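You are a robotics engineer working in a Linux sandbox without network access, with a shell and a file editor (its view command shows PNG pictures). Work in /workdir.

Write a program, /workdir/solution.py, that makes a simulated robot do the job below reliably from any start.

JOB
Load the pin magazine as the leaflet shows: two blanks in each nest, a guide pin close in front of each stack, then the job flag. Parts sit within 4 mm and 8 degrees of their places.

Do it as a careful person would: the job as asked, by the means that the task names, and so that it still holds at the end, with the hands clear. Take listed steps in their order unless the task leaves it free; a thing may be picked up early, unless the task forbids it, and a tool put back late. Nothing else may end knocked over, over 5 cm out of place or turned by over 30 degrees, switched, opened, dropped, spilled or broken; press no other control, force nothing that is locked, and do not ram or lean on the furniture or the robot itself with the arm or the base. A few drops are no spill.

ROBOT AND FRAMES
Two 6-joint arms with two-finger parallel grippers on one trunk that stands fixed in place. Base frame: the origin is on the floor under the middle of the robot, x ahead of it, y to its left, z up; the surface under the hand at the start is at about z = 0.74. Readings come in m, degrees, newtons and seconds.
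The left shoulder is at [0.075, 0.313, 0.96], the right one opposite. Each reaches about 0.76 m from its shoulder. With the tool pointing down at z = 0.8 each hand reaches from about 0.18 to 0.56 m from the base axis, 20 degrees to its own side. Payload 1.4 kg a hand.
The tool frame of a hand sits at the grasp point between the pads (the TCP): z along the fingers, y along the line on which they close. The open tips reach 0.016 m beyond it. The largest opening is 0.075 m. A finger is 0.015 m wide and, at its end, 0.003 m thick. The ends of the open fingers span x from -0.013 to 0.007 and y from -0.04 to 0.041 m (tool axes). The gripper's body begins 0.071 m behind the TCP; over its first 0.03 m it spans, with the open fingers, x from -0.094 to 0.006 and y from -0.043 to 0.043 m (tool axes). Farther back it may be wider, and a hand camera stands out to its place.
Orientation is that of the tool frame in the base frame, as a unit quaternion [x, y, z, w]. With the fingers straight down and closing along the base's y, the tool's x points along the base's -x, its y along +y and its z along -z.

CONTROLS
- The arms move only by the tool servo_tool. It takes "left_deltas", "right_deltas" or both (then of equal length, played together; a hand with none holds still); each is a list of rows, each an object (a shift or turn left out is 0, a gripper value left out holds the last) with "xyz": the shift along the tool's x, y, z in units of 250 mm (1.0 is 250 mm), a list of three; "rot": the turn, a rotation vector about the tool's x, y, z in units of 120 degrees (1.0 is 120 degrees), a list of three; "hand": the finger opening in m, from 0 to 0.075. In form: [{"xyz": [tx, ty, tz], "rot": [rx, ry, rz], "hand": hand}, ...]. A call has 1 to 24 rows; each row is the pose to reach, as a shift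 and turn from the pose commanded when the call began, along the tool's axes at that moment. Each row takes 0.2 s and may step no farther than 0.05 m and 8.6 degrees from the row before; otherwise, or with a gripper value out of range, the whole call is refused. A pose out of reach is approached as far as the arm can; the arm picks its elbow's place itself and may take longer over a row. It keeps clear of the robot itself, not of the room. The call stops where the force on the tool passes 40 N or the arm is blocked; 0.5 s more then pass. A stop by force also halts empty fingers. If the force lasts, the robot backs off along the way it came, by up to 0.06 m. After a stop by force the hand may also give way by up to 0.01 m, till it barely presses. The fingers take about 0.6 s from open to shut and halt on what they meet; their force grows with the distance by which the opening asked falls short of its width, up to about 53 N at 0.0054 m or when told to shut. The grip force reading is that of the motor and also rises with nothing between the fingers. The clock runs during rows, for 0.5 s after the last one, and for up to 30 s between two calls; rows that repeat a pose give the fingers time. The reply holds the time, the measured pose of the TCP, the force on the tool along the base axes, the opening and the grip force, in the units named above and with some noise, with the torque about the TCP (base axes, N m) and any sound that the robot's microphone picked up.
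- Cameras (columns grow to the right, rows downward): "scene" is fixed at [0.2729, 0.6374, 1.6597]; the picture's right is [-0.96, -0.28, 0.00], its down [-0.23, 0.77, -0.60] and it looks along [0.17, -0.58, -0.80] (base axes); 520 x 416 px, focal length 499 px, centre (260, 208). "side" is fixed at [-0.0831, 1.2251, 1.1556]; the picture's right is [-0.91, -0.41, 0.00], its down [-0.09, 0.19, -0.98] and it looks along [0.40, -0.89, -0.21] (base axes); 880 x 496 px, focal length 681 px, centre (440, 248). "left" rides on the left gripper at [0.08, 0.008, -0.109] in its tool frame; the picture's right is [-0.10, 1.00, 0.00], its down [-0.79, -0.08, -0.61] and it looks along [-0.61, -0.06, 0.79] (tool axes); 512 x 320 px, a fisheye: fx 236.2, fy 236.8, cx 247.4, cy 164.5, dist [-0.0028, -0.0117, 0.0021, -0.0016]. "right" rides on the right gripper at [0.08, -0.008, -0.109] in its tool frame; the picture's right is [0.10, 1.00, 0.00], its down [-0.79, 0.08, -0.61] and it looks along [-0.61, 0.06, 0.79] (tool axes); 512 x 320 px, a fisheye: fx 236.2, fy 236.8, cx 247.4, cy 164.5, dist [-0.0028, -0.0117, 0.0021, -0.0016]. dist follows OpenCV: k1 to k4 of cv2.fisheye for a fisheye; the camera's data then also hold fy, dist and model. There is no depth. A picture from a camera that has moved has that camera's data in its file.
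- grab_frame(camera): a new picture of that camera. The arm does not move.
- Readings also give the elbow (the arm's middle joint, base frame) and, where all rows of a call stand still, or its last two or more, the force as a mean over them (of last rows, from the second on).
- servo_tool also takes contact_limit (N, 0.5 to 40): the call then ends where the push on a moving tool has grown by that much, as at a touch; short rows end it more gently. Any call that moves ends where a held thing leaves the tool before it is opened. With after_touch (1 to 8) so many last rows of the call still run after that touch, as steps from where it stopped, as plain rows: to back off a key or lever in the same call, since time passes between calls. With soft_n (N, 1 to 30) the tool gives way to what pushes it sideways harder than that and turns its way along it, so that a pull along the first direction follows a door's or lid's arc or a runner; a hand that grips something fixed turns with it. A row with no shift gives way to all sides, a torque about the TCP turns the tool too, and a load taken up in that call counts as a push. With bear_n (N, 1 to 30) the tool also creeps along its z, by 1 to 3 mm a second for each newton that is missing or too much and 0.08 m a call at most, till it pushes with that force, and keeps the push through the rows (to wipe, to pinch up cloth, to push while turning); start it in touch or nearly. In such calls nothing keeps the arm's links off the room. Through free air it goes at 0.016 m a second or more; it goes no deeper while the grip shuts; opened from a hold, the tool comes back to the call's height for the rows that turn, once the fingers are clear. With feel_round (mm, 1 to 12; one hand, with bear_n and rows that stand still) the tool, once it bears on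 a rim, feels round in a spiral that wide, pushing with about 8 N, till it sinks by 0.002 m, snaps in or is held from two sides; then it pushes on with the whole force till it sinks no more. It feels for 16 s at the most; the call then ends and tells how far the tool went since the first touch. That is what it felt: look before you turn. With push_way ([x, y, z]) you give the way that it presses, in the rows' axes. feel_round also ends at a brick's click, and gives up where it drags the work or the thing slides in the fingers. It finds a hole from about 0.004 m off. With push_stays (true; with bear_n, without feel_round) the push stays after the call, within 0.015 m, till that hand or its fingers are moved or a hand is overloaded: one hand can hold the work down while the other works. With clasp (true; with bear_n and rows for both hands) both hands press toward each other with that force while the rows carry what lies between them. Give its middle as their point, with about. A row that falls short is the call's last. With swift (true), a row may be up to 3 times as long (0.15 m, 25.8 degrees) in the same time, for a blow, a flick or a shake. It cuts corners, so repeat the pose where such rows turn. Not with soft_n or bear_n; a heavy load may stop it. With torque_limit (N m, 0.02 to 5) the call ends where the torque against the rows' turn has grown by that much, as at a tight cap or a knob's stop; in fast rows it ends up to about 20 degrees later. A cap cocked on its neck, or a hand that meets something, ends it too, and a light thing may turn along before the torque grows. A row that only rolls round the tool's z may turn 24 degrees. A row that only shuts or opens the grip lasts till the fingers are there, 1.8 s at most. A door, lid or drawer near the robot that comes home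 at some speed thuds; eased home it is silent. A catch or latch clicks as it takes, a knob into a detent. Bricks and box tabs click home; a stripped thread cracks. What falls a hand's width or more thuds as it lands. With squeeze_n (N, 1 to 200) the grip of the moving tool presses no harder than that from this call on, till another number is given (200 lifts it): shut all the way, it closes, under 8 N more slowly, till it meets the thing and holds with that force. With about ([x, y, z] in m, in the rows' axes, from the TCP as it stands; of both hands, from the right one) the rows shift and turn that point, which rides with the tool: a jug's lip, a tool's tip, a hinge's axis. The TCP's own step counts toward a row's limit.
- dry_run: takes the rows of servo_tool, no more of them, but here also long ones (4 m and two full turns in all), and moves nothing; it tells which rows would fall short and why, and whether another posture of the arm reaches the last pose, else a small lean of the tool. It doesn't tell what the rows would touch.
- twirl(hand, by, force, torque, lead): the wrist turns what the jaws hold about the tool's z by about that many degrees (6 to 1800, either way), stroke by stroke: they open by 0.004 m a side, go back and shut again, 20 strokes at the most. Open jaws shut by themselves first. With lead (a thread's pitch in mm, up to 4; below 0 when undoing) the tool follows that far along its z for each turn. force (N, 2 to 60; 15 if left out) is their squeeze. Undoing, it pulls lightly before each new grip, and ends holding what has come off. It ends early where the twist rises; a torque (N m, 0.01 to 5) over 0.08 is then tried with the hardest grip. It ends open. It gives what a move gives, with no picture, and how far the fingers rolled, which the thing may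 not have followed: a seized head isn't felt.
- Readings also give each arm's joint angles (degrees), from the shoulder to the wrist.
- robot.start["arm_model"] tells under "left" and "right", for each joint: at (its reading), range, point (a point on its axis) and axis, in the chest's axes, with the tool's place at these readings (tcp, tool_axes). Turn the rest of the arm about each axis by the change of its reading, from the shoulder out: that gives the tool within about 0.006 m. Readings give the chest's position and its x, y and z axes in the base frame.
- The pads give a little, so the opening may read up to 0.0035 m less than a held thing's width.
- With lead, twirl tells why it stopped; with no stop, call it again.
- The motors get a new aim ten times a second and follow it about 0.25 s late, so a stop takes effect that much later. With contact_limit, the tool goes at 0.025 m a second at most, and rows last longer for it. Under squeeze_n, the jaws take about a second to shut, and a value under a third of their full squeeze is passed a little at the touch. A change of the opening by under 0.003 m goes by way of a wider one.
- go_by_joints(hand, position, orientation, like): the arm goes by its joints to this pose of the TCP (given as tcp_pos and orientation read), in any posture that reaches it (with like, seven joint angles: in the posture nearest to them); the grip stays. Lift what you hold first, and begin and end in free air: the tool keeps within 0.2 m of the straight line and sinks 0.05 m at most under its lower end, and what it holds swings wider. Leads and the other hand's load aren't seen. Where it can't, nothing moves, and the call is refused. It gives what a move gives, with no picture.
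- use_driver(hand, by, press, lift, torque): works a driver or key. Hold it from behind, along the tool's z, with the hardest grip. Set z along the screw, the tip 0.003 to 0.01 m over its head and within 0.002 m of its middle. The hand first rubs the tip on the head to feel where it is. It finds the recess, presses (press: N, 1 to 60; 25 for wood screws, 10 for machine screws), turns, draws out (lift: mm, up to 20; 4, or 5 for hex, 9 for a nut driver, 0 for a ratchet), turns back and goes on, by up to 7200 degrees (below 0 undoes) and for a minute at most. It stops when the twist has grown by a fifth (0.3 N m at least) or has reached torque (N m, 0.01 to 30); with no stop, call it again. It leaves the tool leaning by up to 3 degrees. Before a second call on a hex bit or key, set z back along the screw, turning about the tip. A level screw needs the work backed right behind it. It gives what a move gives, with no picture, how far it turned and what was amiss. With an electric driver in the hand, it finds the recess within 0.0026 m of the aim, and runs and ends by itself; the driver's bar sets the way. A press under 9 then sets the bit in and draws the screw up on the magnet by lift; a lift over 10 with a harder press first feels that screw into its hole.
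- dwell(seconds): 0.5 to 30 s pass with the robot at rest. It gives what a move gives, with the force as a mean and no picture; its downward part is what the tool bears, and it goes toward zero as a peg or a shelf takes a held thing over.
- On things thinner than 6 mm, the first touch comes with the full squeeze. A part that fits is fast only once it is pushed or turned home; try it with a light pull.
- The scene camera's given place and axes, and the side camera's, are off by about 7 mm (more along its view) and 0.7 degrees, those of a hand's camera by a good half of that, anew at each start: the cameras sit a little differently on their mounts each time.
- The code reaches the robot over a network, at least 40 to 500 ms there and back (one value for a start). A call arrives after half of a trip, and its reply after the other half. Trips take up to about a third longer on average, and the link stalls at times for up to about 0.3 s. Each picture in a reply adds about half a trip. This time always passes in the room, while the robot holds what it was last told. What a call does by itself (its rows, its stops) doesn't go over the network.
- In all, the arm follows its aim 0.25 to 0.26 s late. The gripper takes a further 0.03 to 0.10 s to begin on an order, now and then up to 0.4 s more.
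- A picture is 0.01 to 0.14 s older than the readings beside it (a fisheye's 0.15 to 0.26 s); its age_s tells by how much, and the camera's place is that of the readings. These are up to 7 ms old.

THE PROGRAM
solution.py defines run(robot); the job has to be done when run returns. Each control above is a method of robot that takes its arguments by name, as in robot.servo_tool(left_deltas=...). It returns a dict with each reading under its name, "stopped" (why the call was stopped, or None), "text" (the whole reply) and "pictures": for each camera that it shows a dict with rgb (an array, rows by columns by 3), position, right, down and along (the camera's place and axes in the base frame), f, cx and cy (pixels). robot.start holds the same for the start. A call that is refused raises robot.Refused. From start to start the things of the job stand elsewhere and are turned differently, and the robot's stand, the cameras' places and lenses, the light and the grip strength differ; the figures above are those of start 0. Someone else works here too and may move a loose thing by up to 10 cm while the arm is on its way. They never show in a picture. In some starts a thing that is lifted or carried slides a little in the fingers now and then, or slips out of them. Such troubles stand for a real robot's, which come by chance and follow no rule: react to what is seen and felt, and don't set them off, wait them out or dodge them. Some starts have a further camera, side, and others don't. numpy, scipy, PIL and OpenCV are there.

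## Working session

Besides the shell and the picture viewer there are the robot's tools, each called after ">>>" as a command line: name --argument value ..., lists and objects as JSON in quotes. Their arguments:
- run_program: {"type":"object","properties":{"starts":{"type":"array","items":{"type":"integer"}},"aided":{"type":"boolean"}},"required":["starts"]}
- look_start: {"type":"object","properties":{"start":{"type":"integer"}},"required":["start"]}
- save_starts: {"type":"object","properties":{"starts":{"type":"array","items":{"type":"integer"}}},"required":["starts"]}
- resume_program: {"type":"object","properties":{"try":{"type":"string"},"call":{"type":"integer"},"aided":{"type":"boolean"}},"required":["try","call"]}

Start 0 reads:
time: 0.0
left_tcp_pos: [0.2323, 0.495, 1.0026]
left_orientation: [-0.002, 1.0, 0.008, -0.002]
left_ft_force: [0.8, 0.9, -0.4]
left_wrist_torque: [0.02, -0.02, 0.03]
left_opening: 0.0751
left_gripper_force: 0.1
left_joint angles: [-41.6, 3.9, 0.0, 95.5, 80.2, 90.9, -41.4]
left_elbow: [0.0879, 0.3249, 1.2227]
right_tcp_pos: [0.2854, -0.4255, 0.9635]
right_orientation: [0.001, 1.0, -0.005, -0.005]
right_ft_force: [0.1, 0.7, 0.2]
right_wrist_torque: [0.0, -0.01, 0.0]
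right_opening: 0.0751
right_gripper_force: 0.1
right_joint angles: [-24.5, 5.8, 0.0, 102.3, 72.1, 90.8, -24.4]
right_elbow: [0.1031, -0.319, 1.2231]
chest position: [0.0001, -0.0001, 0.9599]
chest axes: [[1.0, -0.0002, 0.0], [0.0002, 1.0, 0.0], [0.0, 0.0, 1.0]]
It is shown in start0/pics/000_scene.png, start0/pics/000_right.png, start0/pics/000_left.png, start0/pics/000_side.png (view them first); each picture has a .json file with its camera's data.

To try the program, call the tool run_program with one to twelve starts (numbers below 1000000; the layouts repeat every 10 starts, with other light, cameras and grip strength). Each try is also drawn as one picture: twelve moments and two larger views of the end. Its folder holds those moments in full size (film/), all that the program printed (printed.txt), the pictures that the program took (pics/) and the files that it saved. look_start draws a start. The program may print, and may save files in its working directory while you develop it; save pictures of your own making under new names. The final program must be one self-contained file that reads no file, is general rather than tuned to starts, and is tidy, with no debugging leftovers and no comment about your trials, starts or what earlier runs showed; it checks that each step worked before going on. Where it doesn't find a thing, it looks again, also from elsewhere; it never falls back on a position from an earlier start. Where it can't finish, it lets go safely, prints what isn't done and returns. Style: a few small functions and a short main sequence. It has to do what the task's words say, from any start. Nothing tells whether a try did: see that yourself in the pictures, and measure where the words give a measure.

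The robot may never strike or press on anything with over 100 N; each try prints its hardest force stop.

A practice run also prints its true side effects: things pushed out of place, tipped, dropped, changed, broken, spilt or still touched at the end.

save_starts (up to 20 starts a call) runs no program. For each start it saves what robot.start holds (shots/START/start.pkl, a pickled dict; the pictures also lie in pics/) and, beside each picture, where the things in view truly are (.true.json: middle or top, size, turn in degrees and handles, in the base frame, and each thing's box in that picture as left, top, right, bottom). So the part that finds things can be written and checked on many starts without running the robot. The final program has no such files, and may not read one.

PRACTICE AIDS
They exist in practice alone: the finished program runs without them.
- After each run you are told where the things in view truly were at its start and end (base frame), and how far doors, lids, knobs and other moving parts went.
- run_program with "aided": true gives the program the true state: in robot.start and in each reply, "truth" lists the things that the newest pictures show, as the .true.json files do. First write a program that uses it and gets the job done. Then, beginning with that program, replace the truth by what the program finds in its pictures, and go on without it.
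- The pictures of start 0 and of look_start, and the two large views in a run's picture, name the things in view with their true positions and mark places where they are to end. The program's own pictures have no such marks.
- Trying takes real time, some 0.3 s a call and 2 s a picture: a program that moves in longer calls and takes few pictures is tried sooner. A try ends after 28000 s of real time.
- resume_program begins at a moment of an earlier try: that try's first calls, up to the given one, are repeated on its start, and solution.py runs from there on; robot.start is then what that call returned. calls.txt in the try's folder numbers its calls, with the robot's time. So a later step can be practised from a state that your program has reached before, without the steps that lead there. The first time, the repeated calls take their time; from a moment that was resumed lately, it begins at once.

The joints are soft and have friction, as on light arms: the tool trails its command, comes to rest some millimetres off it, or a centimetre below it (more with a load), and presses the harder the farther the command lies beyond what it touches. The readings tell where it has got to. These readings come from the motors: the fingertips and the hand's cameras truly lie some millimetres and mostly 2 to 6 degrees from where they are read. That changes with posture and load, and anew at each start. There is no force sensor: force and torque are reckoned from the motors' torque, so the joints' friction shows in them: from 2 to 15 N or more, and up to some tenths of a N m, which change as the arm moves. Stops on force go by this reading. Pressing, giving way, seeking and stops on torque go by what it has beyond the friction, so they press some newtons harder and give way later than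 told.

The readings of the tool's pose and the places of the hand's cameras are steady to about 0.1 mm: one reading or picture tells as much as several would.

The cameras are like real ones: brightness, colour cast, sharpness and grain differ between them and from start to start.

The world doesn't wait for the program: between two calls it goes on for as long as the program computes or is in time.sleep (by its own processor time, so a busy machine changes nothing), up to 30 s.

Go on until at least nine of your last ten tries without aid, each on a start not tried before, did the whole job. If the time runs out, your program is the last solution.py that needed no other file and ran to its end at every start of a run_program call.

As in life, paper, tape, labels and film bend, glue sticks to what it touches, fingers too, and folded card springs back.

```bash
cd /workdir; ls -laR . | head -60; cat start0/pics/*.json; nproc; free -g
```

```text
.:
total 16
drwxr-xr-x  4 agent agent 4096 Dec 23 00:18 .
drwxr-xr-x 22 root  root  4096 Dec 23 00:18 ..
drwxr-xr-x  2 agent agent 4096 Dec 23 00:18 pics
drwxr-xr-x  3 agent agent 4096 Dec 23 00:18 start0

./pics:
total 8
drwxr-xr-x 2 agent agent 4096 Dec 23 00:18 .
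drwxr-xr-x 4 agent agent 4096 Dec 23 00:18 ..

./start0:
total 12
drwxr-xr-x 3 agent agent 4096 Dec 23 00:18 .
drwxr-xr-x 4 agent agent 4096 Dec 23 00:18 ..
drwxr-xr-x 2 agent agent 4096 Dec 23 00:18 pics

./start0/pics:
total 1420
drwxr-xr-x 2 agent agent   4096 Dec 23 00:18 .
drwxr-xr-x 3 agent agent   4096 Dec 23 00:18 ..
-rw-r--r-- 1 agent agent    275 Jan  1  1970 000_left.json
-rw-r--r-- 1 agent agent 256214 Jan  1  1970 000_left.png
-rw-r--r-- 1 agent agent    278 Jan  1  1970 000_right.json
-rw-r--r-- 1 agent agent 252937 Jan  1  1970 000_right.png
-rw-r--r-- 1 agent agent    196 Jan  1  1970 000_scene.json
-rw-r--r-- 1 agent agent 322539 Jan  1  1970 000_scene.png
-rw-r--r-- 1 agent agent    199 Jan  1  1970 000_side.json
-rw-r--r-- 1 agent agent 593153 Jan  1  1970 000_side.png
{"position": [0.1528, 0.502, 1.1123], "right": [0.0929, 0.9956, 0.0148], "down": [0.791, -0.0828, 0.6062], "along": [0.6047, -0.0446, -0.7952], "f": 236.2, "cx": 247.4, "cy": 164.5, "fy": 236.8, "dist": [-0.0028, -0.0117, 0.0021, -0.0016], "model": "fisheye", "age_s": 0.228}{"position": [0.2056, -0.4321, 1.0741], "right": [-0.0954, 0.9954, -0.0105], "down": [0.7944, 0.0824, 0.6018], "along": [0.5998, 0.0491, -0.7986], "f": 236.2, "cx": 247.4, "cy": 164.5, "fy": 236.8, "dist": [-0.0028, -0.0117, 0.0021, -0.0016], "model": "fisheye", "age_s": 0.216}{"position": [0.2729, 0.6374, 1.6597], "right": [-0.9592, -0.2826, 0.0], "down": [-0.2258, 0.7663, -0.6015], "along": [0.17, -0.577, -0.7989], "f": 498.6, "cx": 260.0, "cy": 208.0, "age_s": 0.103}{"position": [-0.0831, 1.2251, 1.1556], "right": [-0.9126, -0.4089, 0.0], "down": [-0.0856, 0.191, -0.9778], "along": [0.3999, -0.8923, -0.2093], "f": 681.4, "cx": 440.0, "cy": 248.0, "age_s": 0.091}2
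               total        used        free      shared  buff/cache   available
Mem:               3           0           3           0           0           3
Swap:              0           0           0
```

View /workdir/start0/pics/000_scene.png

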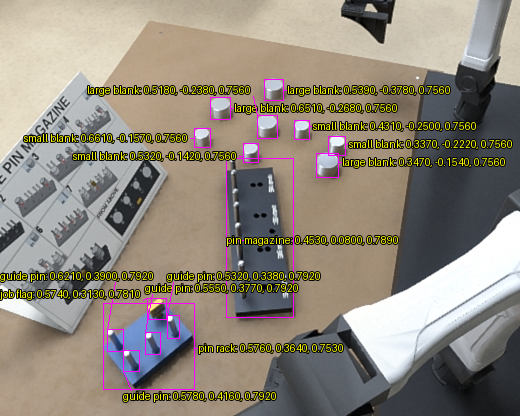

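View /workdir/start0/pics/000_right.png

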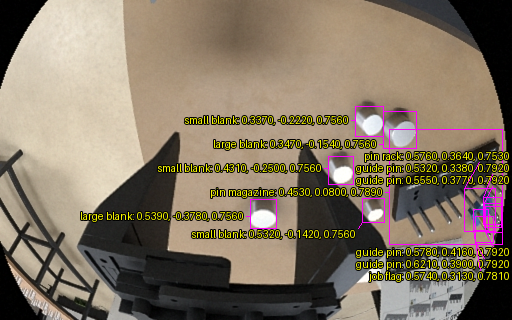

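View /workdir/start0/pics/000_left.png

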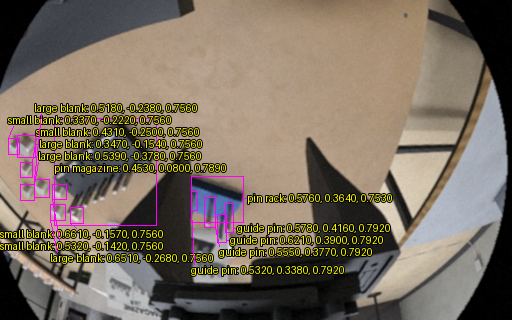

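View /workdir/start0/pics/000_side.png

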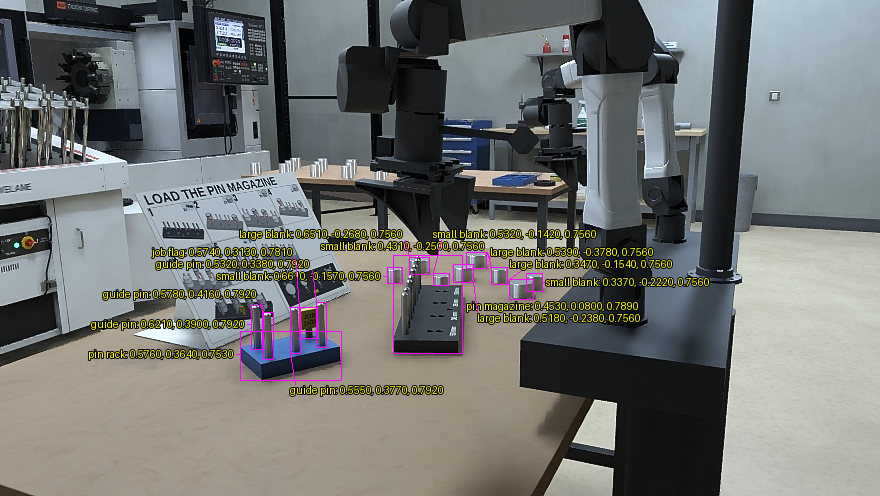

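>>> save_starts --starts '[0,1,2,3,4,5,6,7,8,9,10,11,12,13,14,15,16,17,18,19]'

```text
shots/0: start.pkl, pics/000_scene.true.json, pics/000_right.true.json, pics/000_left.true.json, pics/000_side.true.json
shots/1: start.pkl, pics/000_scene.true.json, pics/000_right.true.json, pics/000_left.true.json, pics/000_side.true.json
shots/2: start.pkl, pics/000_scene.true.json, pics/000_right.true.json, pics/000_left.true.json, pics/000_side.true.json
shots/3: start.pkl, pics/000_scene.true.json, pics/000_right.true.json, pics/000_left.true.json, pics/000_side.true.json
shots/4: start.pkl, pics/000_scene.true.json, pics/000_right.true.json, pics/000_left.true.json, pics/000_side.true.json
shots/5: start.pkl, pics/000_scene.true.json, pics/000_right.true.json, pics/000_left.true.json, pics/000_side.true.json
shots/6: start.pkl, pics/000_scene.true.json, pics/000_right.true.json, pics/000_left.true.json, pics/000_side.true.json
shots/7: start.pkl, pics/000_scene.true.json, pics/000_right.true.json, pics/000_left.true.json, pics/000_side.true.json
shots/8: start.pkl, pics/000_scene.true.json, pics/000_right.true.json, pics/000_left.true.json, pics/000_side.true.json
shots/9: start.pkl, pics/000_scene.true.json, pics/000_right.true.json, pics/000_left.true.json, pics/000_side.true.json
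shots/10: start.pkl, pics/000_scene.true.json, pics/000_right.true.json, pics/000_left.true.json, pics/000_side.true.json
shots/11: start.pkl, pics/000_scene.true.json, pics/000_right.true.json, pics/000_left.true.json, pics/000_side.true.json
shots/12: start.pkl, pics/000_scene.true.json, pics/000_right.true.json, pics/000_left.true.json, pics/000_side.true.json
shots/13: start.pkl, pics/000_scene.true.json, pics/000_right.true.json, pics/000_left.true.json, pics/000_side.true.json
shots/14: start.pkl, pics/000_scene.true.json, pics/000_right.true.json, pics/000_left.true.json, pics/000_side.true.json
shots/15: start.pkl, pics/000_scene.true.json, pics/000_right.true.json, pics/000_left.true.json, pics/000_side.true.json
shots/16: start.pkl, pics/000_scene.true.json, pics/000_right.true.json, pics/000_left.true.json, pics/000_side.true.json
shots/17: start.pkl, pics/000_scene.true.json, pics/000_right.true.json, pics/000_left.true.json, pics/000_side.true.json
shots/18: start.pkl, pics/000_scene.true.json, pics/000_right.true.json, pics/000_left.true.json, pics/000_side.true.json
shots/19: start.pkl, pics/000_scene.true.json, pics/000_right.true.json, pics/000_left.true.json, pics/000_side.true.json
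```

>>> look_start --start 1

```text
time: 0.0
left_tcp_pos: [0.2646, 0.0689, 0.9992]
left_orientation: [0.003, 1.0, -0.004, 0.003]
left_ft_force: [0.1, -0.4, 0.1]
left_wrist_torque: [0.01, -0.03, -0.01]
left_opening: 0.0749
left_gripper_force: 0.2
left_joint angles: [42.9, 14.5, 0.0, 83.8, 81.1, 89.9, 42.6]
left_elbow: [0.1232, 0.241, 1.2159]
right_tcp_pos: [0.2491, -0.4797, 0.9645]
right_orientation: [0.003, 1.0, -0.004, 0.002]
right_ft_force: [0.0, 0.9, 0.9]
right_wrist_torque: [-0.03, 0.0, -0.03]
right_opening: 0.0749
right_gripper_force: 0.0
right_joint angles: [-37.5, 4.5, 0.0, 103.4, 71.6, 90.2, -37.2]
right_elbow: [0.0919, -0.3249, 1.223]
chest position: [-0.0, -0.0001, 0.9601]
chest axes: [[1.0, -0.0002, 0.0], [0.0002, 1.0, 0.0], [0.0, 0.0, 1.0]]
pictures: runs/002_start1/pics/000_scene.png, runs/002_start1/pics/000_right.png, runs/002_start1/pics/000_left.png, runs/002_start1/pics/000_side.png
```

```bash
cd /workdir; ls shots/0/pics; cat shots/0/pics/000_scene.true.json; echo; python3 -c "
import pickle
d=pickle.load(open('shots/0/start.pkl','rb'))
for k,v in d.items():
    if k=='pictures':
        for c,p in v.items(): print(c,{a:(b if a!='rgb' else b.shape) for a,b in p.items()})
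    else: print(k,v)
"; python3 -c "import cv2,scipy,numpy,sys;print(cv2.__version__,scipy.__version__,numpy.__version__,sys.version)"; pip list 2>/dev/null
```

```text
000_left.json
000_left.png
000_left.true.json
000_right.json
000_right.png
000_right.true.json
000_scene.json
000_scene.png
000_scene.true.json
000_side.json
000_side.png
000_side.true.json
{"time_s": 0.0, "things": [{"name": "pin magazine", "centre": [0.453, 0.08, 0.789], "size": [0.356, 0.11, 0.098], "yaw": -69.0, "tilt": 0, "foot_top_z": [0.74, 0.838], "box": [226, 158, 293, 317]}, {"name": "large blank", "centre": [0.347, -0.154, 0.756], "size": [0.05, 0.05, 0.032], "yaw": -89.0, "tilt": 0, "foot_top_z": [0.74, 0.772], "box": [316, 153, 338, 177]}, {"name": "large blank", "centre": [0.539, -0.378, 0.756], "size": [0.05, 0.05, 0.032], "yaw": 132.0, "tilt": 0, "foot_top_z": [0.74, 0.772], "box": [264, 79, 283, 100]}, {"name": "small blank", "centre": [0.431, -0.25, 0.756], "size": [0.036, 0.036, 0.032], "yaw": -41.0, "tilt": 0, "foot_top_z": [0.74, 0.772], "box": [294, 120, 309, 139]}, {"name": "small blank", "centre": [0.661, -0.157, 0.756], "size": [0.036, 0.036, 0.032], "yaw": 79.0, "tilt": 0, "foot_top_z": [0.74, 0.772], "box": [194, 128, 210, 147]}, {"name": "small blank", "centre": [0.532, -0.142, 0.756], "size": [0.036, 0.036, 0.032], "yaw": 10.0, "tilt": 0, "foot_top_z": [0.74, 0.772], "box": [243, 143, 258, 162]}, {"name": "small blank", "centre": [0.337, -0.222, 0.756], "size": [0.036, 0.036, 0.032], "yaw": -26.0, "tilt": 0, "foot_top_z": [0.74, 0.772], "box": [328, 136, 345, 155]}, {"name": "large blank", "centre": [0.651, -0.268, 0.756], "size": [0.05, 0.05, 0.032], "yaw": -142.0, "tilt": 0, "foot_top_z": [0.74, 0.772], "box": [210, 97, 230, 119]}, {"name": "large blank", "centre": [0.518,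 -0.238, 0.756], "size": [0.05, 0.05, 0.032], "yaw": 46.0, "tilt": 0, "foot_top_z": [0.74, 0.772], "box": [257, 115, 277, 138]}, {"name": "guide pin", "centre": [0.578, 0.416, 0.792], "size": [0.012, 0.012, 0.092], "yaw": -121.0, "tilt": 0, "foot_top_z": [0.746, 0.838], "box": [123, 350, 139, 371]}, {"name": "guide pin", "centre": [0.555, 0.377, 0.792], "size": [0.012, 0.012, 0.092], "yaw": -121.0, "tilt": 0, "foot_top_z": [0.746, 0.838], "box": [145, 332, 160, 354]}, {"name": "guide pin", "centre": [0.532, 0.338, 0.792], "size": [0.012, 0.012, 0.092], "yaw": -121.0, "tilt": 0, "foot_top_z": [0.746, 0.838], "box": [167, 315, 179, 338]}, {"name": "guide pin", "centre": [0.621, 0.39, 0.792], "size": [0.012, 0.012, 0.092], "yaw": -121.0, "tilt": 0, "foot_top_z": [0.746, 0.838], "box": [107, 329, 123, 351]}, {"name": "job flag", "centre": [0.574, 0.313, 0.781], "size": [0.03, 0.012, 0.07], "yaw": -121.0, "tilt": 0, "foot_top_z": [0.746, 0.816], "box": [147, 298, 166, 319]}, {"name": "pin rack", "centre": [0.576, 0.364, 0.753], "size": [0.134, 0.094, 0.026], "yaw": -121.0, "tilt": 0, "foot_top_z": [0.74, 0.766], "box": [103, 303, 194, 389]}]}
stopped None
text time: 0.0
left_tcp_pos: [0.2323, 0.495, 1.0026]
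left_orientation: [-0.002, 1.0, 0.008, -0.002]
left_ft_force: [0.8, 0.9, -0.4]
left_wrist_torque: [0.02, -0.02, 0.03]
left_opening: 0.0751
left_gripper_force: 0.1
left_joint angles: [-41.6, 3.9, 0.0, 95.5, 80.2, 90.9, -41.4]
left_elbow: [0.0879, 0.3249, 1.2227]
right_tcp_pos: [0.2854, -0.4255, 0.9635]
right_orientation: [0.001, 1.0, -0.005, -0.005]
right_ft_force: [0.1, 0.7, 0.2]
right_wrist_torque: [0.0, -0.01, 0.0]
right_opening: 0.0751
right_gripper_force: 0.1
right_joint angles: [-24.5, 5.8, 0.0, 102.3, 72.1, 90.8, -24.4]
right_elbow: [0.1031, -0.319, 1.2231]
chest position: [0.0001, -0.0001, 0.9599]
chest axes: [[1.0, -0.0002, 0.0], [0.0002, 1.0, 0.0], [0.0, 0.0, 1.0]]
time 0.0
left_tcp_pos [0.2323, 0.495, 1.0026]
left_orientation [-0.002, 1.0, 0.008, -0.002]
left_ft_force [0.8, 0.9, -0.4]
left_wrist_torque [0.02, -0.02, 0.03]
left_opening 0.0751
left_gripper_force 0.1
left_joint angles [-41.6, 3.9, 0.0, 95.5, 80.2, 90.9, -41.4]
left_elbow [0.0879, 0.3249, 1.2227]
right_tcp_pos [0.2854, -0.4255, 0.9635]
right_orientation [0.001, 1.0, -0.005, -0.005]
right_ft_force [0.1, 0.7, 0.2]
right_wrist_torque [0.0, -0.01, 0.0]
right_opening 0.0751
right_gripper_force 0.1
right_joint angles [-24.5, 5.8, 0.0, 102.3, 72.1, 90.8, -24.4]
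right_elbow [0.1031, -0.319, 1.2231]
chest position [0.0001, -0.0001, 0.9599]
chest axes [[1.0, -0.0002, 0.0], [0.0002, 1.0, 0.0], [0.0, 0.0, 1.0]]
scene {'position': array([0.2729, 0.6374, 1.6597]), 'right': array([-0.9592, -0.2826,  0.    ]), 'down': array([-0.2258,  0.7663, -0.6015]), 'along': array([ 0.17  , -0.577 , -0.7989]), 'f': 498.6, 'cx': 260.0, 'cy': 208.0, 'age_s': 0.103, 'rgb': (416, 520, 3)}
right {'position': array([ 0.2056, -0.4321,  1.0741]), 'right': array([-0.0954,  0.9954, -0.0105]), 'down': array([0.7944, 0.0824, 0.6018]), 'along': array([ 0.5998,  0.0491, -0.7986]), 'f': 236.2, 'cx': 247.4, 'cy': 164.5, 'fy': 236.8, 'dist': array([-0.0028, -0.0117,  0.0021, -0.0016]), 'model': 'fisheye', 'age_s': 0.216, 'rgb': (320, 512, 3)}
left {'position': array([0.1528, 0.502 , 1.1123]), 'right': array([0.0929, 0.9956, 0.0148]), 'down': array([ 0.791 , -0.0828,  0.6062]), 'along': array([ 0.6047, -0.0446, -0.7952]), 'f': 236.2, 'cx': 247.4, 'cy': 164.5, 'fy': 236.8, 'dist': array([-0.0028, -0.0117,  0.0021, -0.0016]), 'model': 'fisheye', 'age_s': 0.228, 'rgb': (320, 512, 3)}
side {'position': array([-0.0831,  1.2251,  1.1556]), 'right': array([-0.9126, -0.4089,  0.    ]), 'down': array([-0.0856,  0.191 , -0.9778]), 'along': array([ 0.3999, -0.8923, -0.2093]), 'f': 681.4, 'cx': 440.0, 'cy': 248.0, 'age_s': 0.091, 'rgb': (496, 880, 3)}
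arm_model {'left': {'at': [-41.62, 3.87, 0.0, 95.5, 80.17, 90.86, -41.38], 'range': [[-148.0, 173.0], [-88.0, 118.0], [0.0, 0.0], [2.0, 175.0], [-88.0, 88.0], [2.0, 178.0], [-118.0, 118.0]], 'point': [[0.06, 0.3, -0.0409], [0.075, 0.3133, 0.0], [0.075, 0.3133, 0.0], [0.0883, 0.3251, 0.2634], [0.2763, 0.4921, 0.2827], [0.3063, 0.5188, 0.209], [0.2766, 0.4931, 0.1734]], 'axis': [[0.0, 0.0, -1.0], [-0.6642, 0.7476, 0.0], [0.0, 0.0, 0.0], [-0.6642, 0.7476, 0.0], [-0.6642, 0.7476, 0.0], [0.7476, 0.6641, 0.0079], [0.004, -0.0165, 0.9999]], 'slides': [False, False, False, False, False, False, False], 'tcp': [0.2321, 0.4951, 0.0426], 'tool_axes': [[-1.0, -0.0042, 0.0039], [-0.0041, 0.9999, 0.0165], [-0.004, 0.0165, -0.9999]]}, 'right': {'at': [-24.51, 5.83, 0.0, 102.3, 72.12, 90.81, -24.38], 'range': [[-148.0, 173.0], [-88.0, 118.0], [0.0, 0.0], [2.0, 175.0], [-88.0, 88.0], [2.0, 178.0], [-118.0, 118.0]], 'point': [[0.06, -0.3, -0.0409], [0.0782, -0.3083, 0.0], [0.0782, -0.3083, 0.0], [0.1026, -0.3194, 0.2626], [0.3315, -0.4237, 0.2434], [0.3671, -0.44, 0.1693], [0.3308, -0.424, 0.1341]], 'axis': [[0.0, 0.0, 1.0], [0.4148, 0.9099, 0.0], [0.0, 0.0, 0.0], [0.4148, 0.9099, 0.0], [0.4148, 0.9099, 0.0], [-0.9099, 0.4148, 0.0044], [-0.0098, -0.0111, -0.9999]], 'slides': [False, False, False, False, False, False, False], 'tcp': [0.2855, -0.4254, 0.0036], 'tool_axes': [[-1.0, 0.0024, 0.0098], [0.0023, 0.9999, -0.0111], [-0.0098, -0.0111, -0.9999]]}}
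4.12.0 1.16.1 2.3.5 3.13.15 (main, Aug  5 2026, 12:25:43) [GCC 15.3.0]
```

View /workdir/runs/002_start1/pics/000_scene.png

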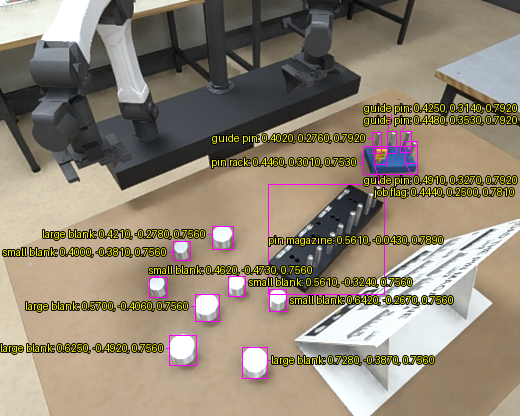

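View /workdir/runs/002_start1/pics/000_side.png

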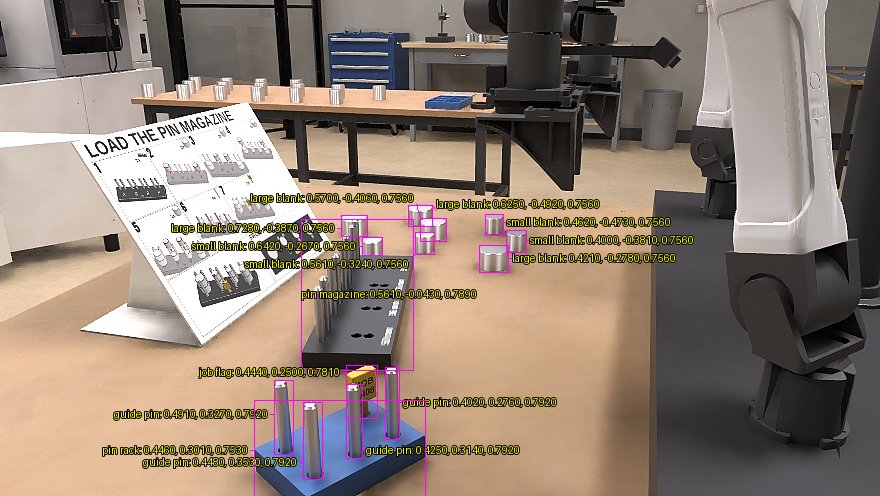

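```bash
cd /workdir; mkdir -p v; cat > mont.py <<'E'
import pickle,json,numpy as np,cv2
ims=[]
for s in range(20):
    d=pickle.load(open(f'shots/{s}/start.pkl','rb'))
    P=d['pictures']
    print(s,list(P),P['scene']['position'],P['scene']['along'],P['scene']['f'],P['scene']['rgb'].shape, d['left_tcp_pos'],d['right_tcp_pos'], d['chest position'])
    if 'side' in P: print('    side',P['side']['position'],P['side']['f'],P['side']['rgb'].shape, 'hand',P['left']['f'],P['left']['rgb'].shape,P['left'].get('model'))
    th={}
    for c in P:
        for t in json.load(open(f'shots/{s}/pics/000_{c}.true.json'))['things']:
            th[(t['name'],tuple(t['centre']))]=t
    for k,t in th.items():
        if s<10 or 'maga' in k[0]: print('     ',t['name'],t['centre'],t['size'],t['yaw'])
    im=cv2.resize(P['scene']['rgb'],(520,416))
    cv2.putText(im,str(s),(5,25),0,1,(255,0,0),2)
    ims.append(im)
for k in range(0,20,6):
    g=ims[k:k+6]
    while len(g)<6: g.append(g[0]*0)
    cv2.imwrite(f'v/m{k}.png',np.vstack([np.hstack(g[:3]),np.hstack(g[3:])])[:,:,::-1])
E
python3 mont.py
```

```text
0 ['scene', 'right', 'left', 'side'] [0.2729 0.6374 1.6597] [ 0.17   -0.577  -0.7989] 498.6 (416, 520, 3) [0.2323, 0.495, 1.0026] [0.2854, -0.4255, 0.9635] [0.0001, -0.0001, 0.9599]
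    side [-0.0831  1.2251  1.1556] 681.4 (496, 880, 3) hand 236.2 (320, 512, 3) fisheye
      pin magazine [0.453, 0.08, 0.789] [0.356, 0.11, 0.098] -69.0
      large blank [0.347, -0.154, 0.756] [0.05, 0.05, 0.032] -89.0
      large blank [0.539, -0.378, 0.756] [0.05, 0.05, 0.032] 132.0
      small blank [0.431, -0.25, 0.756] [0.036, 0.036, 0.032] -41.0
      small blank [0.661, -0.157, 0.756] [0.036, 0.036, 0.032] 79.0
      small blank [0.532, -0.142, 0.756] [0.036, 0.036, 0.032] 10.0
      small blank [0.337, -0.222, 0.756] [0.036, 0.036, 0.032] -26.0
      large blank [0.651, -0.268, 0.756] [0.05, 0.05, 0.032] -142.0
      large blank [0.518, -0.238, 0.756] [0.05, 0.05, 0.032] 46.0
      guide pin [0.578, 0.416, 0.792] [0.012, 0.012, 0.092] -121.0
      guide pin [0.555, 0.377, 0.792] [0.012, 0.012, 0.092] -121.0
      guide pin [0.532, 0.338, 0.792] [0.012, 0.012, 0.092] -121.0
      guide pin [0.621, 0.39, 0.792] [0.012, 0.012, 0.092] -121.0
      job flag [0.574, 0.313, 0.781] [0.03, 0.012, 0.07] -121.0
      pin rack [0.576, 0.364, 0.753] [0.134, 0.094, 0.026] -121.0
1 ['scene', 'right', 'left', 'side'] [ 0.9903 -0.5545  1.5555] [-0.5506  0.387  -0.7397] 391.6 (416, 520, 3) [0.2646, 0.0689, 0.9992] [0.2491, -0.4797, 0.9645] [-0.0, -0.0001, 0.9601]
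    side [0.1946 0.8081 1.1517] 681.4 (496, 880, 3) hand 236.2 (320, 512, 3) fisheye
      pin magazine [0.561, -0.043, 0.789] [0.356, 0.11, 0.098] -76.0
      large blank [0.421, -0.278, 0.756] [0.05, 0.05, 0.032] -76.0
      large blank [0.625, -0.492, 0.756] [0.05, 0.05, 0.032] -96.0
      small blank [0.4, -0.381, 0.756] [0.036, 0.036, 0.032] -47.0
      small blank [0.642, -0.267, 0.756] [0.036, 0.036, 0.032] -78.0
      small blank [0.561, -0.324, 0.756] [0.036, 0.036, 0.032] 21.0
      small blank [0.462, -0.473, 0.756] [0.036, 0.036, 0.032] -41.0
      large blank [0.728, -0.387, 0.756] [0.05, 0.05, 0.032] 9.0
      large blank [0.57, -0.406, 0.756] [0.05, 0.05, 0.032] 20.0
      guide pin [0.448, 0.353, 0.792] [0.012, 0.012, 0.092] -121.0
      guide pin [0.425, 0.314, 0.792] [0.012, 0.012, 0.092] -121.0
      guide pin [0.402, 0.276, 0.792] [0.012, 0.012, 0.092] -121.0
      guide pin [0.491, 0.327, 0.792] [0.012, 0.012, 0.092] -121.0
      job flag [0.444, 0.25, 0.781] [0.03, 0.012, 0.07] -121.0
      pin rack [0.446, 0.301, 0.753] [0.134, 0.094, 0.026] -121.0
2 ['scene', 'right', 'left', 'side'] [-0.0648  0.4226  1.9796] [ 0.3448 -0.3935 -0.8522] 571.5 (416, 520, 3) [0.3207, 0.0907, 0.9684] [0.2474, -0.4785, 1.0195] [0.0, -0.0002, 0.9601]
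    side [ 0.3325 -0.9629  1.2929] 636.9 (496, 880, 3) hand 236.2 (320, 512, 3) fisheye
      pin magazine [0.461, -0.067, 0.789] [0.356, 0.11, 0.098] -160.0
      large blank [0.657, -0.24, 0.756] [0.05, 0.05, 0.032] -127.0
      large blank [0.614, -0.502, 0.756] [0.05, 0.05, 0.032] -57.0
      small blank [0.485, -0.282, 0.756] [0.036, 0.036, 0.032] -143.0
      small blank [0.7, -0.329, 0.756] [0.036, 0.036, 0.032] -69.0
      small blank [0.551, -0.226, 0.756] [0.036, 0.036, 0.032] -48.0
      small blank [0.538, -0.425, 0.756] [0.036, 0.036, 0.032] -48.0
      large blank [0.705, -0.412, 0.756] [0.05, 0.05, 0.032] 3.0
      large blank [0.621, -0.4, 0.756] [0.05, 0.05, 0.032] 32.0
      guide pin [0.426, 0.29, 0.792] [0.012, 0.012, 0.092] -56.0
      guide pin [0.451, 0.252, 0.792] [0.012, 0.012, 0.092] -56.0
      guide pin [0.476, 0.215, 0.792] [0.012, 0.012, 0.092] -56.0
      guide pin [0.468, 0.318, 0.792] [0.012, 0.012, 0.092] -56.0
      job flag [0.518, 0.243, 0.781] [0.03, 0.012, 0.07] -56.0
      pin rack [0.472, 0.266, 0.753] [0.134, 0.094, 0.026] -56.0
3 ['scene', 'right', 'left', 'side'] [ 0.2282 -0.7499  1.9075] [ 0.213   0.6151 -0.7591] 553.3 (416, 520, 3) [0.3389, 0.2505, 0.995] [0.3017, -0.3932, 0.9645] [-0.0001, -0.0, 0.9598]
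    side [0.1024 0.9071 1.2004] 671.1 (496, 880, 3) hand 236.2 (320, 512, 3) fisheye
      pin magazine [0.53, 0.138, 0.789] [0.356, 0.11, 0.098] -8.0
      large blank [0.42, 0.013, 0.756] [0.05, 0.05, 0.032] -98.0
      large blank [0.67, -0.292, 0.756] [0.05, 0.05, 0.032] -72.0
      small blank [0.437, -0.08, 0.756] [0.036, 0.036, 0.032] 37.0
      small blank [0.719, -0.105, 0.756] [0.036, 0.036, 0.032] -70.0
      small blank [0.639, -0.06, 0.756] [0.036, 0.036, 0.032] -24.0
      small blank [0.486, -0.289, 0.756] [0.036, 0.036, 0.032] 41.0
      large blank [0.705, -0.209, 0.756] [0.05, 0.05, 0.032] 21.0
      large blank [0.525, -0.116, 0.756] [0.05, 0.05, 0.032] 17.0
      guide pin [0.5, 0.541, 0.792] [0.012, 0.012, 0.092] -102.0
      guide pin [0.49, 0.497, 0.792] [0.012, 0.012, 0.092] -102.0
      guide pin [0.481, 0.453, 0.792] [0.012, 0.012, 0.092] -102.0
      guide pin [0.549, 0.53, 0.792] [0.012, 0.012, 0.092] -102.0
      job flag [0.53, 0.442, 0.781] [0.03, 0.012, 0.07] -102.0
      pin rack [0.515, 0.492, 0.753] [0.134, 0.094, 0.026] -102.0
4 ['scene', 'right', 'left', 'side'] [0.1327 0.434  1.7147] [ 0.2946 -0.4045 -0.8658] 385.4 (416, 520, 3) [0.2766, 0.4389, 0.9643] [0.2455, -0.4852, 1.0159] [-0.0, 0.0001, 0.9598]
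    side [ 0.8791 -0.8689  1.3309] 495.4 (496, 880, 3) hand 236.2 (320, 512, 3) fisheye
      pin magazine [0.531, -0.073, 0.789] [0.356, 0.11, 0.098] -72.0
      large blank [0.506, -0.316, 0.756] [0.05, 0.05, 0.032] -86.0
      large blank [0.696, -0.495, 0.756] [0.05, 0.05, 0.032] -178.0
      small blank [0.433, -0.359, 0.756] [0.036, 0.036, 0.032] -63.0
      small blank [0.717, -0.265, 0.756] [0.036, 0.036, 0.032] -21.0
      small blank [0.732, -0.188, 0.756] [0.036, 0.036, 0.032] -44.0
      small blank [0.523, -0.412, 0.756] [0.036, 0.036, 0.032] -21.0
      large blank [0.797, -0.378, 0.756] [0.05, 0.05, 0.032] 13.0
      large blank [0.687, -0.419, 0.756] [0.05, 0.05, 0.032] 16.0
      guide pin [0.466, 0.303, 0.792] [0.012, 0.012, 0.092] -100.0
      guide pin [0.458, 0.259, 0.792] [0.012, 0.012, 0.092] -100.0
      guide pin [0.45, 0.214, 0.792] [0.012, 0.012, 0.092] -100.0
      guide pin [0.515, 0.294, 0.792] [0.012, 0.012, 0.092] -100.0
      job flag [0.499, 0.205, 0.781] [0.03, 0.012, 0.07] -100.0
      pin rack [0.482, 0.254, 0.753] [0.134, 0.094, 0.026] -100.0
5 ['scene', 'right', 'left', 'side'] [ 1.1614 -0.4147  1.4472] [-0.6834  0.3535 -0.6388] 459.7 (416, 520, 3) [0.3436, 0.1951, 0.9666] [0.2858, -0.4271, 0.9637] [0.0001, -0.0, 0.9601]
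    side [0.1117 0.8627 1.1425] 681.4 (496, 880, 3) hand 236.2 (320, 512, 3) fisheye
      pin magazine [0.533, 0.086, 0.789] [0.356, 0.11, 0.098] -31.0
      large blank [0.545, -0.142, 0.756] [0.05, 0.05, 0.032] -91.0
      large blank [0.642, -0.412, 0.756] [0.05, 0.05, 0.032] -124.0
      small blank [0.439, -0.232, 0.756] [0.036, 0.036, 0.032] 47.0
      small blank [0.681, -0.096, 0.756] [0.036, 0.036, 0.032] -21.0
      small blank [0.571, -0.253, 0.756] [0.036, 0.036, 0.032] -42.0
      small blank [0.403, -0.3, 0.756] [0.036, 0.036, 0.032] -18.0
      large blank [0.751, -0.213, 0.756] [0.05, 0.05, 0.032] 11.0
      large blank [0.659, -0.314, 0.756] [0.05, 0.05, 0.032] 41.0
      guide pin [0.494, 0.42, 0.792] [0.012, 0.012, 0.092] -73.0
      guide pin [0.507, 0.377, 0.792] [0.012, 0.012, 0.092] -73.0
      guide pin [0.52, 0.334, 0.792] [0.012, 0.012, 0.092] -73.0
      guide pin [0.541, 0.434, 0.792] [0.012, 0.012, 0.092] -73.0
      job flag [0.568, 0.348, 0.781] [0.03, 0.012, 0.07] -73.0
      pin rack [0.531, 0.384, 0.753] [0.134, 0.094, 0.026] -73.0
6 ['scene', 'right', 'left', 'side'] [0.3986 0.9659 1.8678] [ 0.0634 -0.6637 -0.7454] 571.5 (416, 520, 3) [0.2427, 0.4855, 0.9642] [0.2794, -0.4394, 0.9642] [-0.0, -0.0001, 0.9601]
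    side [0.5128 0.9385 1.2786] 681.4 (496, 880, 3) hand 236.2 (320, 512, 3) fisheye
      pin magazine [0.498, 0.033, 0.789] [0.356, 0.11, 0.098] -108.0
      large blank [0.392, -0.203, 0.756] [0.05, 0.05, 0.032] -80.0
      large blank [0.696, -0.389, 0.756] [0.05, 0.05, 0.032] -85.0
      small blank [0.49, -0.256, 0.756] [0.036, 0.036, 0.032] -63.0
      small blank [0.648, -0.209, 0.756] [0.036, 0.036, 0.032] -56.0
      small blank [0.579, -0.198, 0.756] [0.036, 0.036, 0.032] -77.0
      small blank [0.378, -0.277, 0.756] [0.036, 0.036, 0.032] 77.0
      large blank [0.677, -0.304, 0.756] [0.05, 0.05, 0.032] 27.0
      large blank [0.588, -0.343, 0.756] [0.05, 0.05, 0.032] 13.0
      guide pin [0.52, 0.412, 0.792] [0.012, 0.012, 0.092] -98.0
      guide pin [0.514, 0.367, 0.792] [0.012, 0.012, 0.092] -98.0
      guide pin [0.507, 0.323, 0.792] [0.012, 0.012, 0.092] -98.0
      guide pin [0.57, 0.404, 0.792] [0.012, 0.012, 0.092] -98.0
      job flag [0.557, 0.315, 0.781] [0.03, 0.012, 0.07] -98.0
      pin rack [0.538, 0.363, 0.753] [0.134, 0.094, 0.026] -98.0
7 ['scene', 'right', 'left', 'side'] [0.3998 0.8643 1.4824] [ 0.1597 -0.7438 -0.6491] 477.2 (416, 520, 3) [0.2112, 0.5163, 0.9669] [0.2996, -0.398, 0.9894] [0.0, 0.0, 0.9598]
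    side [-0.1438 -1.4366  1.5204] 681.4 (496, 880, 3) hand 236.2 (320, 512, 3) fisheye
      pin magazine [0.494, 0.183, 0.789] [0.356, 0.11, 0.098] 7.0
      large blank [0.671, -0.02, 0.756] [0.05, 0.05, 0.032] -95.0
      large blank [0.616, -0.286, 0.756] [0.05, 0.05, 0.032] -92.0
      small blank [0.462, -0.12, 0.756] [0.036, 0.036, 0.032] 166.0
      small blank [0.602, -0.006, 0.756] [0.036, 0.036, 0.032] -84.0
      small blank [0.677, -0.102, 0.756] [0.036, 0.036, 0.032] -38.0
      small blank [0.537, -0.278, 0.756] [0.036, 0.036, 0.032] -20.0
      large blank [0.733, -0.232, 0.756] [0.05, 0.05, 0.032] 37.0
      large blank [0.624, -0.194, 0.756] [0.05, 0.05, 0.032] 30.0
      guide pin [0.504, 0.473, 0.792] [0.012, 0.012, 0.092] -119.0
      guide pin [0.482, 0.434, 0.792] [0.012, 0.012, 0.092] -119.0
      guide pin [0.46, 0.395, 0.792] [0.012, 0.012, 0.092] -119.0
      guide pin [0.548, 0.449, 0.792] [0.012, 0.012, 0.092] -119.0
      job flag [0.504, 0.37, 0.781] [0.03, 0.012, 0.07] -119.0
      pin rack [0.504, 0.422, 0.753] [0.134, 0.094, 0.026] -119.0
8 ['scene', 'right', 'left', 'side'] [-0.0232  1.0929  2.1556] [ 0.2586 -0.6188 -0.7418] 571.5 (416, 520, 3) [0.2632, 0.4683, 1.0286] [0.2648, -0.4609, 0.9648] [0.0001, 0.0001, 0.9599]
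    side [-0.0955 -0.7336  1.1961] 681.4 (496, 880, 3) hand 236.2 (320, 512, 3) fisheye
      pin magazine [0.495, -0.06, 0.789] [0.356, 0.11, 0.098] -153.0
      large blank [0.385, -0.257, 0.756] [0.05, 0.05, 0.032] -102.0
      large blank [0.565, -0.432, 0.756] [0.05, 0.05, 0.032] -111.0
      small blank [0.495, -0.276, 0.756] [0.036, 0.036, 0.032] 64.0
      small blank [0.66, -0.243, 0.756] [0.036, 0.036, 0.032] -37.0
      small blank [0.555, -0.257, 0.756] [0.036, 0.036, 0.032] 7.0
      small blank [0.391, -0.338, 0.756] [0.036, 0.036, 0.032] 20.0
      large blank [0.654, -0.352, 0.756] [0.05, 0.05, 0.032] -9.0
      large blank [0.572, -0.325, 0.756] [0.05, 0.05, 0.032] 1.0
      guide pin [0.567, 0.394, 0.792] [0.012, 0.012, 0.092] -101.0
      guide pin [0.558, 0.35, 0.792] [0.012, 0.012, 0.092] -101.0
      guide pin [0.549, 0.306, 0.792] [0.012, 0.012, 0.092] -101.0
      guide pin [0.616, 0.384, 0.792] [0.012, 0.012, 0.092] -101.0
      job flag [0.598, 0.296, 0.781] [0.03, 0.012, 0.07] -101.0
      pin rack [0.582, 0.345, 0.753] [0.134, 0.094, 0.026] -101.0
9 ['scene', 'right', 'left', 'side'] [1.3026 0.0399 1.3928] [-0.8391 -0.0853 -0.5373] 420.0 (416, 520, 3) [0.3137, 0.1129, 0.9668] [0.2696, -0.4576, 0.965] [0.0, 0.0, 0.9602]
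    side [-0.0327  1.4516  1.5099] 681.4 (496, 880, 3) hand 236.2 (320, 512, 3) fisheye
      pin magazine [0.502, 0.037, 0.789] [0.356, 0.11, 0.098] -108.0
      large blank [0.455, -0.21, 0.756] [0.05, 0.05, 0.032] 28.0
      large blank [0.635, -0.461, 0.756] [0.05, 0.05, 0.032] -90.0
      small blank [0.499, -0.298, 0.756] [0.036, 0.036, 0.032] -58.0
      small blank [0.645, -0.298, 0.756] [0.036, 0.036, 0.032] -45.0
      small blank [0.528, -0.192, 0.756] [0.036, 0.036, 0.032] 17.0
      small blank [0.456, -0.396, 0.756] [0.036, 0.036, 0.032] -32.0
      large blank [0.738, -0.363, 0.756] [0.05, 0.05, 0.032] 13.0
      large blank [0.602, -0.382, 0.756] [0.05, 0.05, 0.032] 46.0
      guide pin [0.479, 0.376, 0.792] [0.012, 0.012, 0.092] -115.0
      guide pin [0.46, 0.335, 0.792] [0.012, 0.012, 0.092] -115.0
      guide pin [0.441, 0.294, 0.792] [0.012, 0.012, 0.092] -115.0
      guide pin [0.524, 0.354, 0.792] [0.012, 0.012, 0.092] -115.0
      job flag [0.486, 0.273, 0.781] [0.03, 0.012, 0.07] -115.0
      pin rack [0.483, 0.324, 0.753] [0.134, 0.094, 0.026] -115.0
10 ['scene', 'right', 'left', 'side'] [-0.0096  0.5111  1.6501] [ 0.3908 -0.4098 -0.8242] 432.3 (416, 520, 3) [0.2329, 0.4984, 0.9668] [0.2856, -0.4254, 0.9633] [0.0002, 0.0001, 0.9601]
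    side [-0.0511 -0.7614  1.1698] 681.4 (496, 880, 3) hand 236.2 (320, 512, 3) fisheye
      pin magazine [0.453, 0.081, 0.789] [0.356, 0.11, 0.098] -69.0
11 ['scene', 'right', 'left', 'side'] [ 1.0506 -0.5735  1.4818] [-0.6148  0.4014 -0.6789] 412.9 (416, 520, 3) [0.2609, 0.0766, 1.0064] [0.2499, -0.4805, 1.0174] [-0.0001, 0.0, 0.9601]
    side [-0.0859 -1.2268  1.2205] 681.4 (496, 880, 3) hand 236.2 (320, 512, 3) fisheye
      pin magazine [0.561, -0.043, 0.789] [0.356, 0.11, 0.098] -76.0
12 ['scene', 'right', 'left', 'side'] [ 0.2748 -0.6774  1.652 ] [ 0.194   0.5435 -0.8167] 488.3 (416, 520, 3) [0.3198, 0.098, 0.9679] [0.2472, -0.4776, 1.0204] [0.0002, 0.0001, 0.96]
    side [0.0211 1.0486 1.2928] 681.4 (496, 880, 3) hand 236.2 (320, 512, 3) fisheye
      pin magazine [0.461, -0.067, 0.789] [0.356, 0.11, 0.098] -160.0
13 ['scene', 'right', 'left', 'side'] [ 0.3996 -0.6277  1.5796] [ 0.1057  0.6904 -0.7157] 409.7 (416, 520, 3) [0.201, 0.5183, 0.9656] [0.3016, -0.3921, 0.9645] [-0.0, 0.0001, 0.9598]
    side [ 1.1247 -1.0301  1.2375] 681.4 (496, 880, 3) hand 236.2 (320, 512, 3) fisheye
      pin magazine [0.53, 0.138, 0.789] [0.356, 0.11, 0.098] -8.0
14 ['scene', 'right', 'left', 'side'] [0.4042 0.6725 1.4784] [ 0.1067 -0.7391 -0.6651] 466.2 (416, 520, 3) [0.2666, 0.0679, 1.011] [0.2469, -0.4882, 0.9862] [0.0, 0.0002, 0.9599]
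    side [-0.1719  0.964   1.2546] 681.4 (496, 880, 3) hand 236.2 (320, 512, 3) fisheye
      pin magazine [0.531, -0.073, 0.789] [0.356, 0.11, 0.098] -72.0
15 ['scene', 'right', 'left', 'side'] [ 0.304  -0.7868  1.4596] [ 0.165   0.7664 -0.6208] 442.5 (416, 520, 3) [0.2341, 0.4993, 1.0004] [0.2844, -0.4263, 0.9634] [-0.0, -0.0001, 0.9601]
    side [0.2614 0.9595 1.1323] 681.4 (496, 880, 3) hand 236.2 (320, 512, 3) fisheye
      pin magazine [0.533, 0.086, 0.789] [0.356, 0.11, 0.098] -31.0
16 ['scene', 'right', 'left', 'side'] [ 1.0939 -0.839   1.7175] [-0.4628  0.5734 -0.676 ] 557.5 (416, 520, 3) [0.3314, 0.2147, 0.9662] [0.2806, -0.4387, 0.9638] [-0.0, 0.0001, 0.96]
    side [0.197  1.2813 1.2676] 681.4 (496, 880, 3) hand 236.2 (320, 512, 3) fisheye
      pin magazine [0.498, 0.033, 0.789] [0.356, 0.11, 0.098] -108.0
17 ['scene', 'right', 'left', 'side'] [0.3519 0.8156 1.5397] [ 0.2019 -0.6889 -0.6962] 467.8 (416, 520, 3) [0.2091, 0.5174, 0.9658] [0.2987, -0.3975, 0.964] [0.0002, -0.0001, 0.9599]
    side [0.3217 1.3576 1.1668] 681.4 (496, 880, 3) hand 236.2 (320, 512, 3) fisheye
      pin magazine [0.494, 0.183, 0.789] [0.356, 0.11, 0.098] 7.0
18 ['scene', 'right', 'left', 'side'] [0.035  0.7079 1.9464] [ 0.2718 -0.4902 -0.8282] 571.5 (416, 520, 3) [0.2611, 0.4661, 0.9654] [0.2661, -0.4619, 0.9692] [0.0, 0.0002, 0.9601]
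    side [0.2675 1.265  1.203 ] 681.4 (496, 880, 3) hand 236.2 (320, 512, 3) fisheye
      pin magazine [0.495, -0.06, 0.789] [0.356, 0.11, 0.098] -153.0
19 ['scene', 'right', 'left', 'side'] [ 1.2006 -0.373   1.4544] [-0.7114  0.2815 -0.644 ] 463.0 (416, 520, 3) [0.2994, 0.146, 0.9665] [0.2695, -0.4575, 0.9693] [0.0001, 0.0001, 0.96]
    side [0.2659 0.822  1.2077] 664.8 (496, 880, 3) hand 236.2 (320, 512, 3) fisheye
      pin magazine [0.502, 0.037, 0.789] [0.356, 0.11, 0.098] -108.0
```

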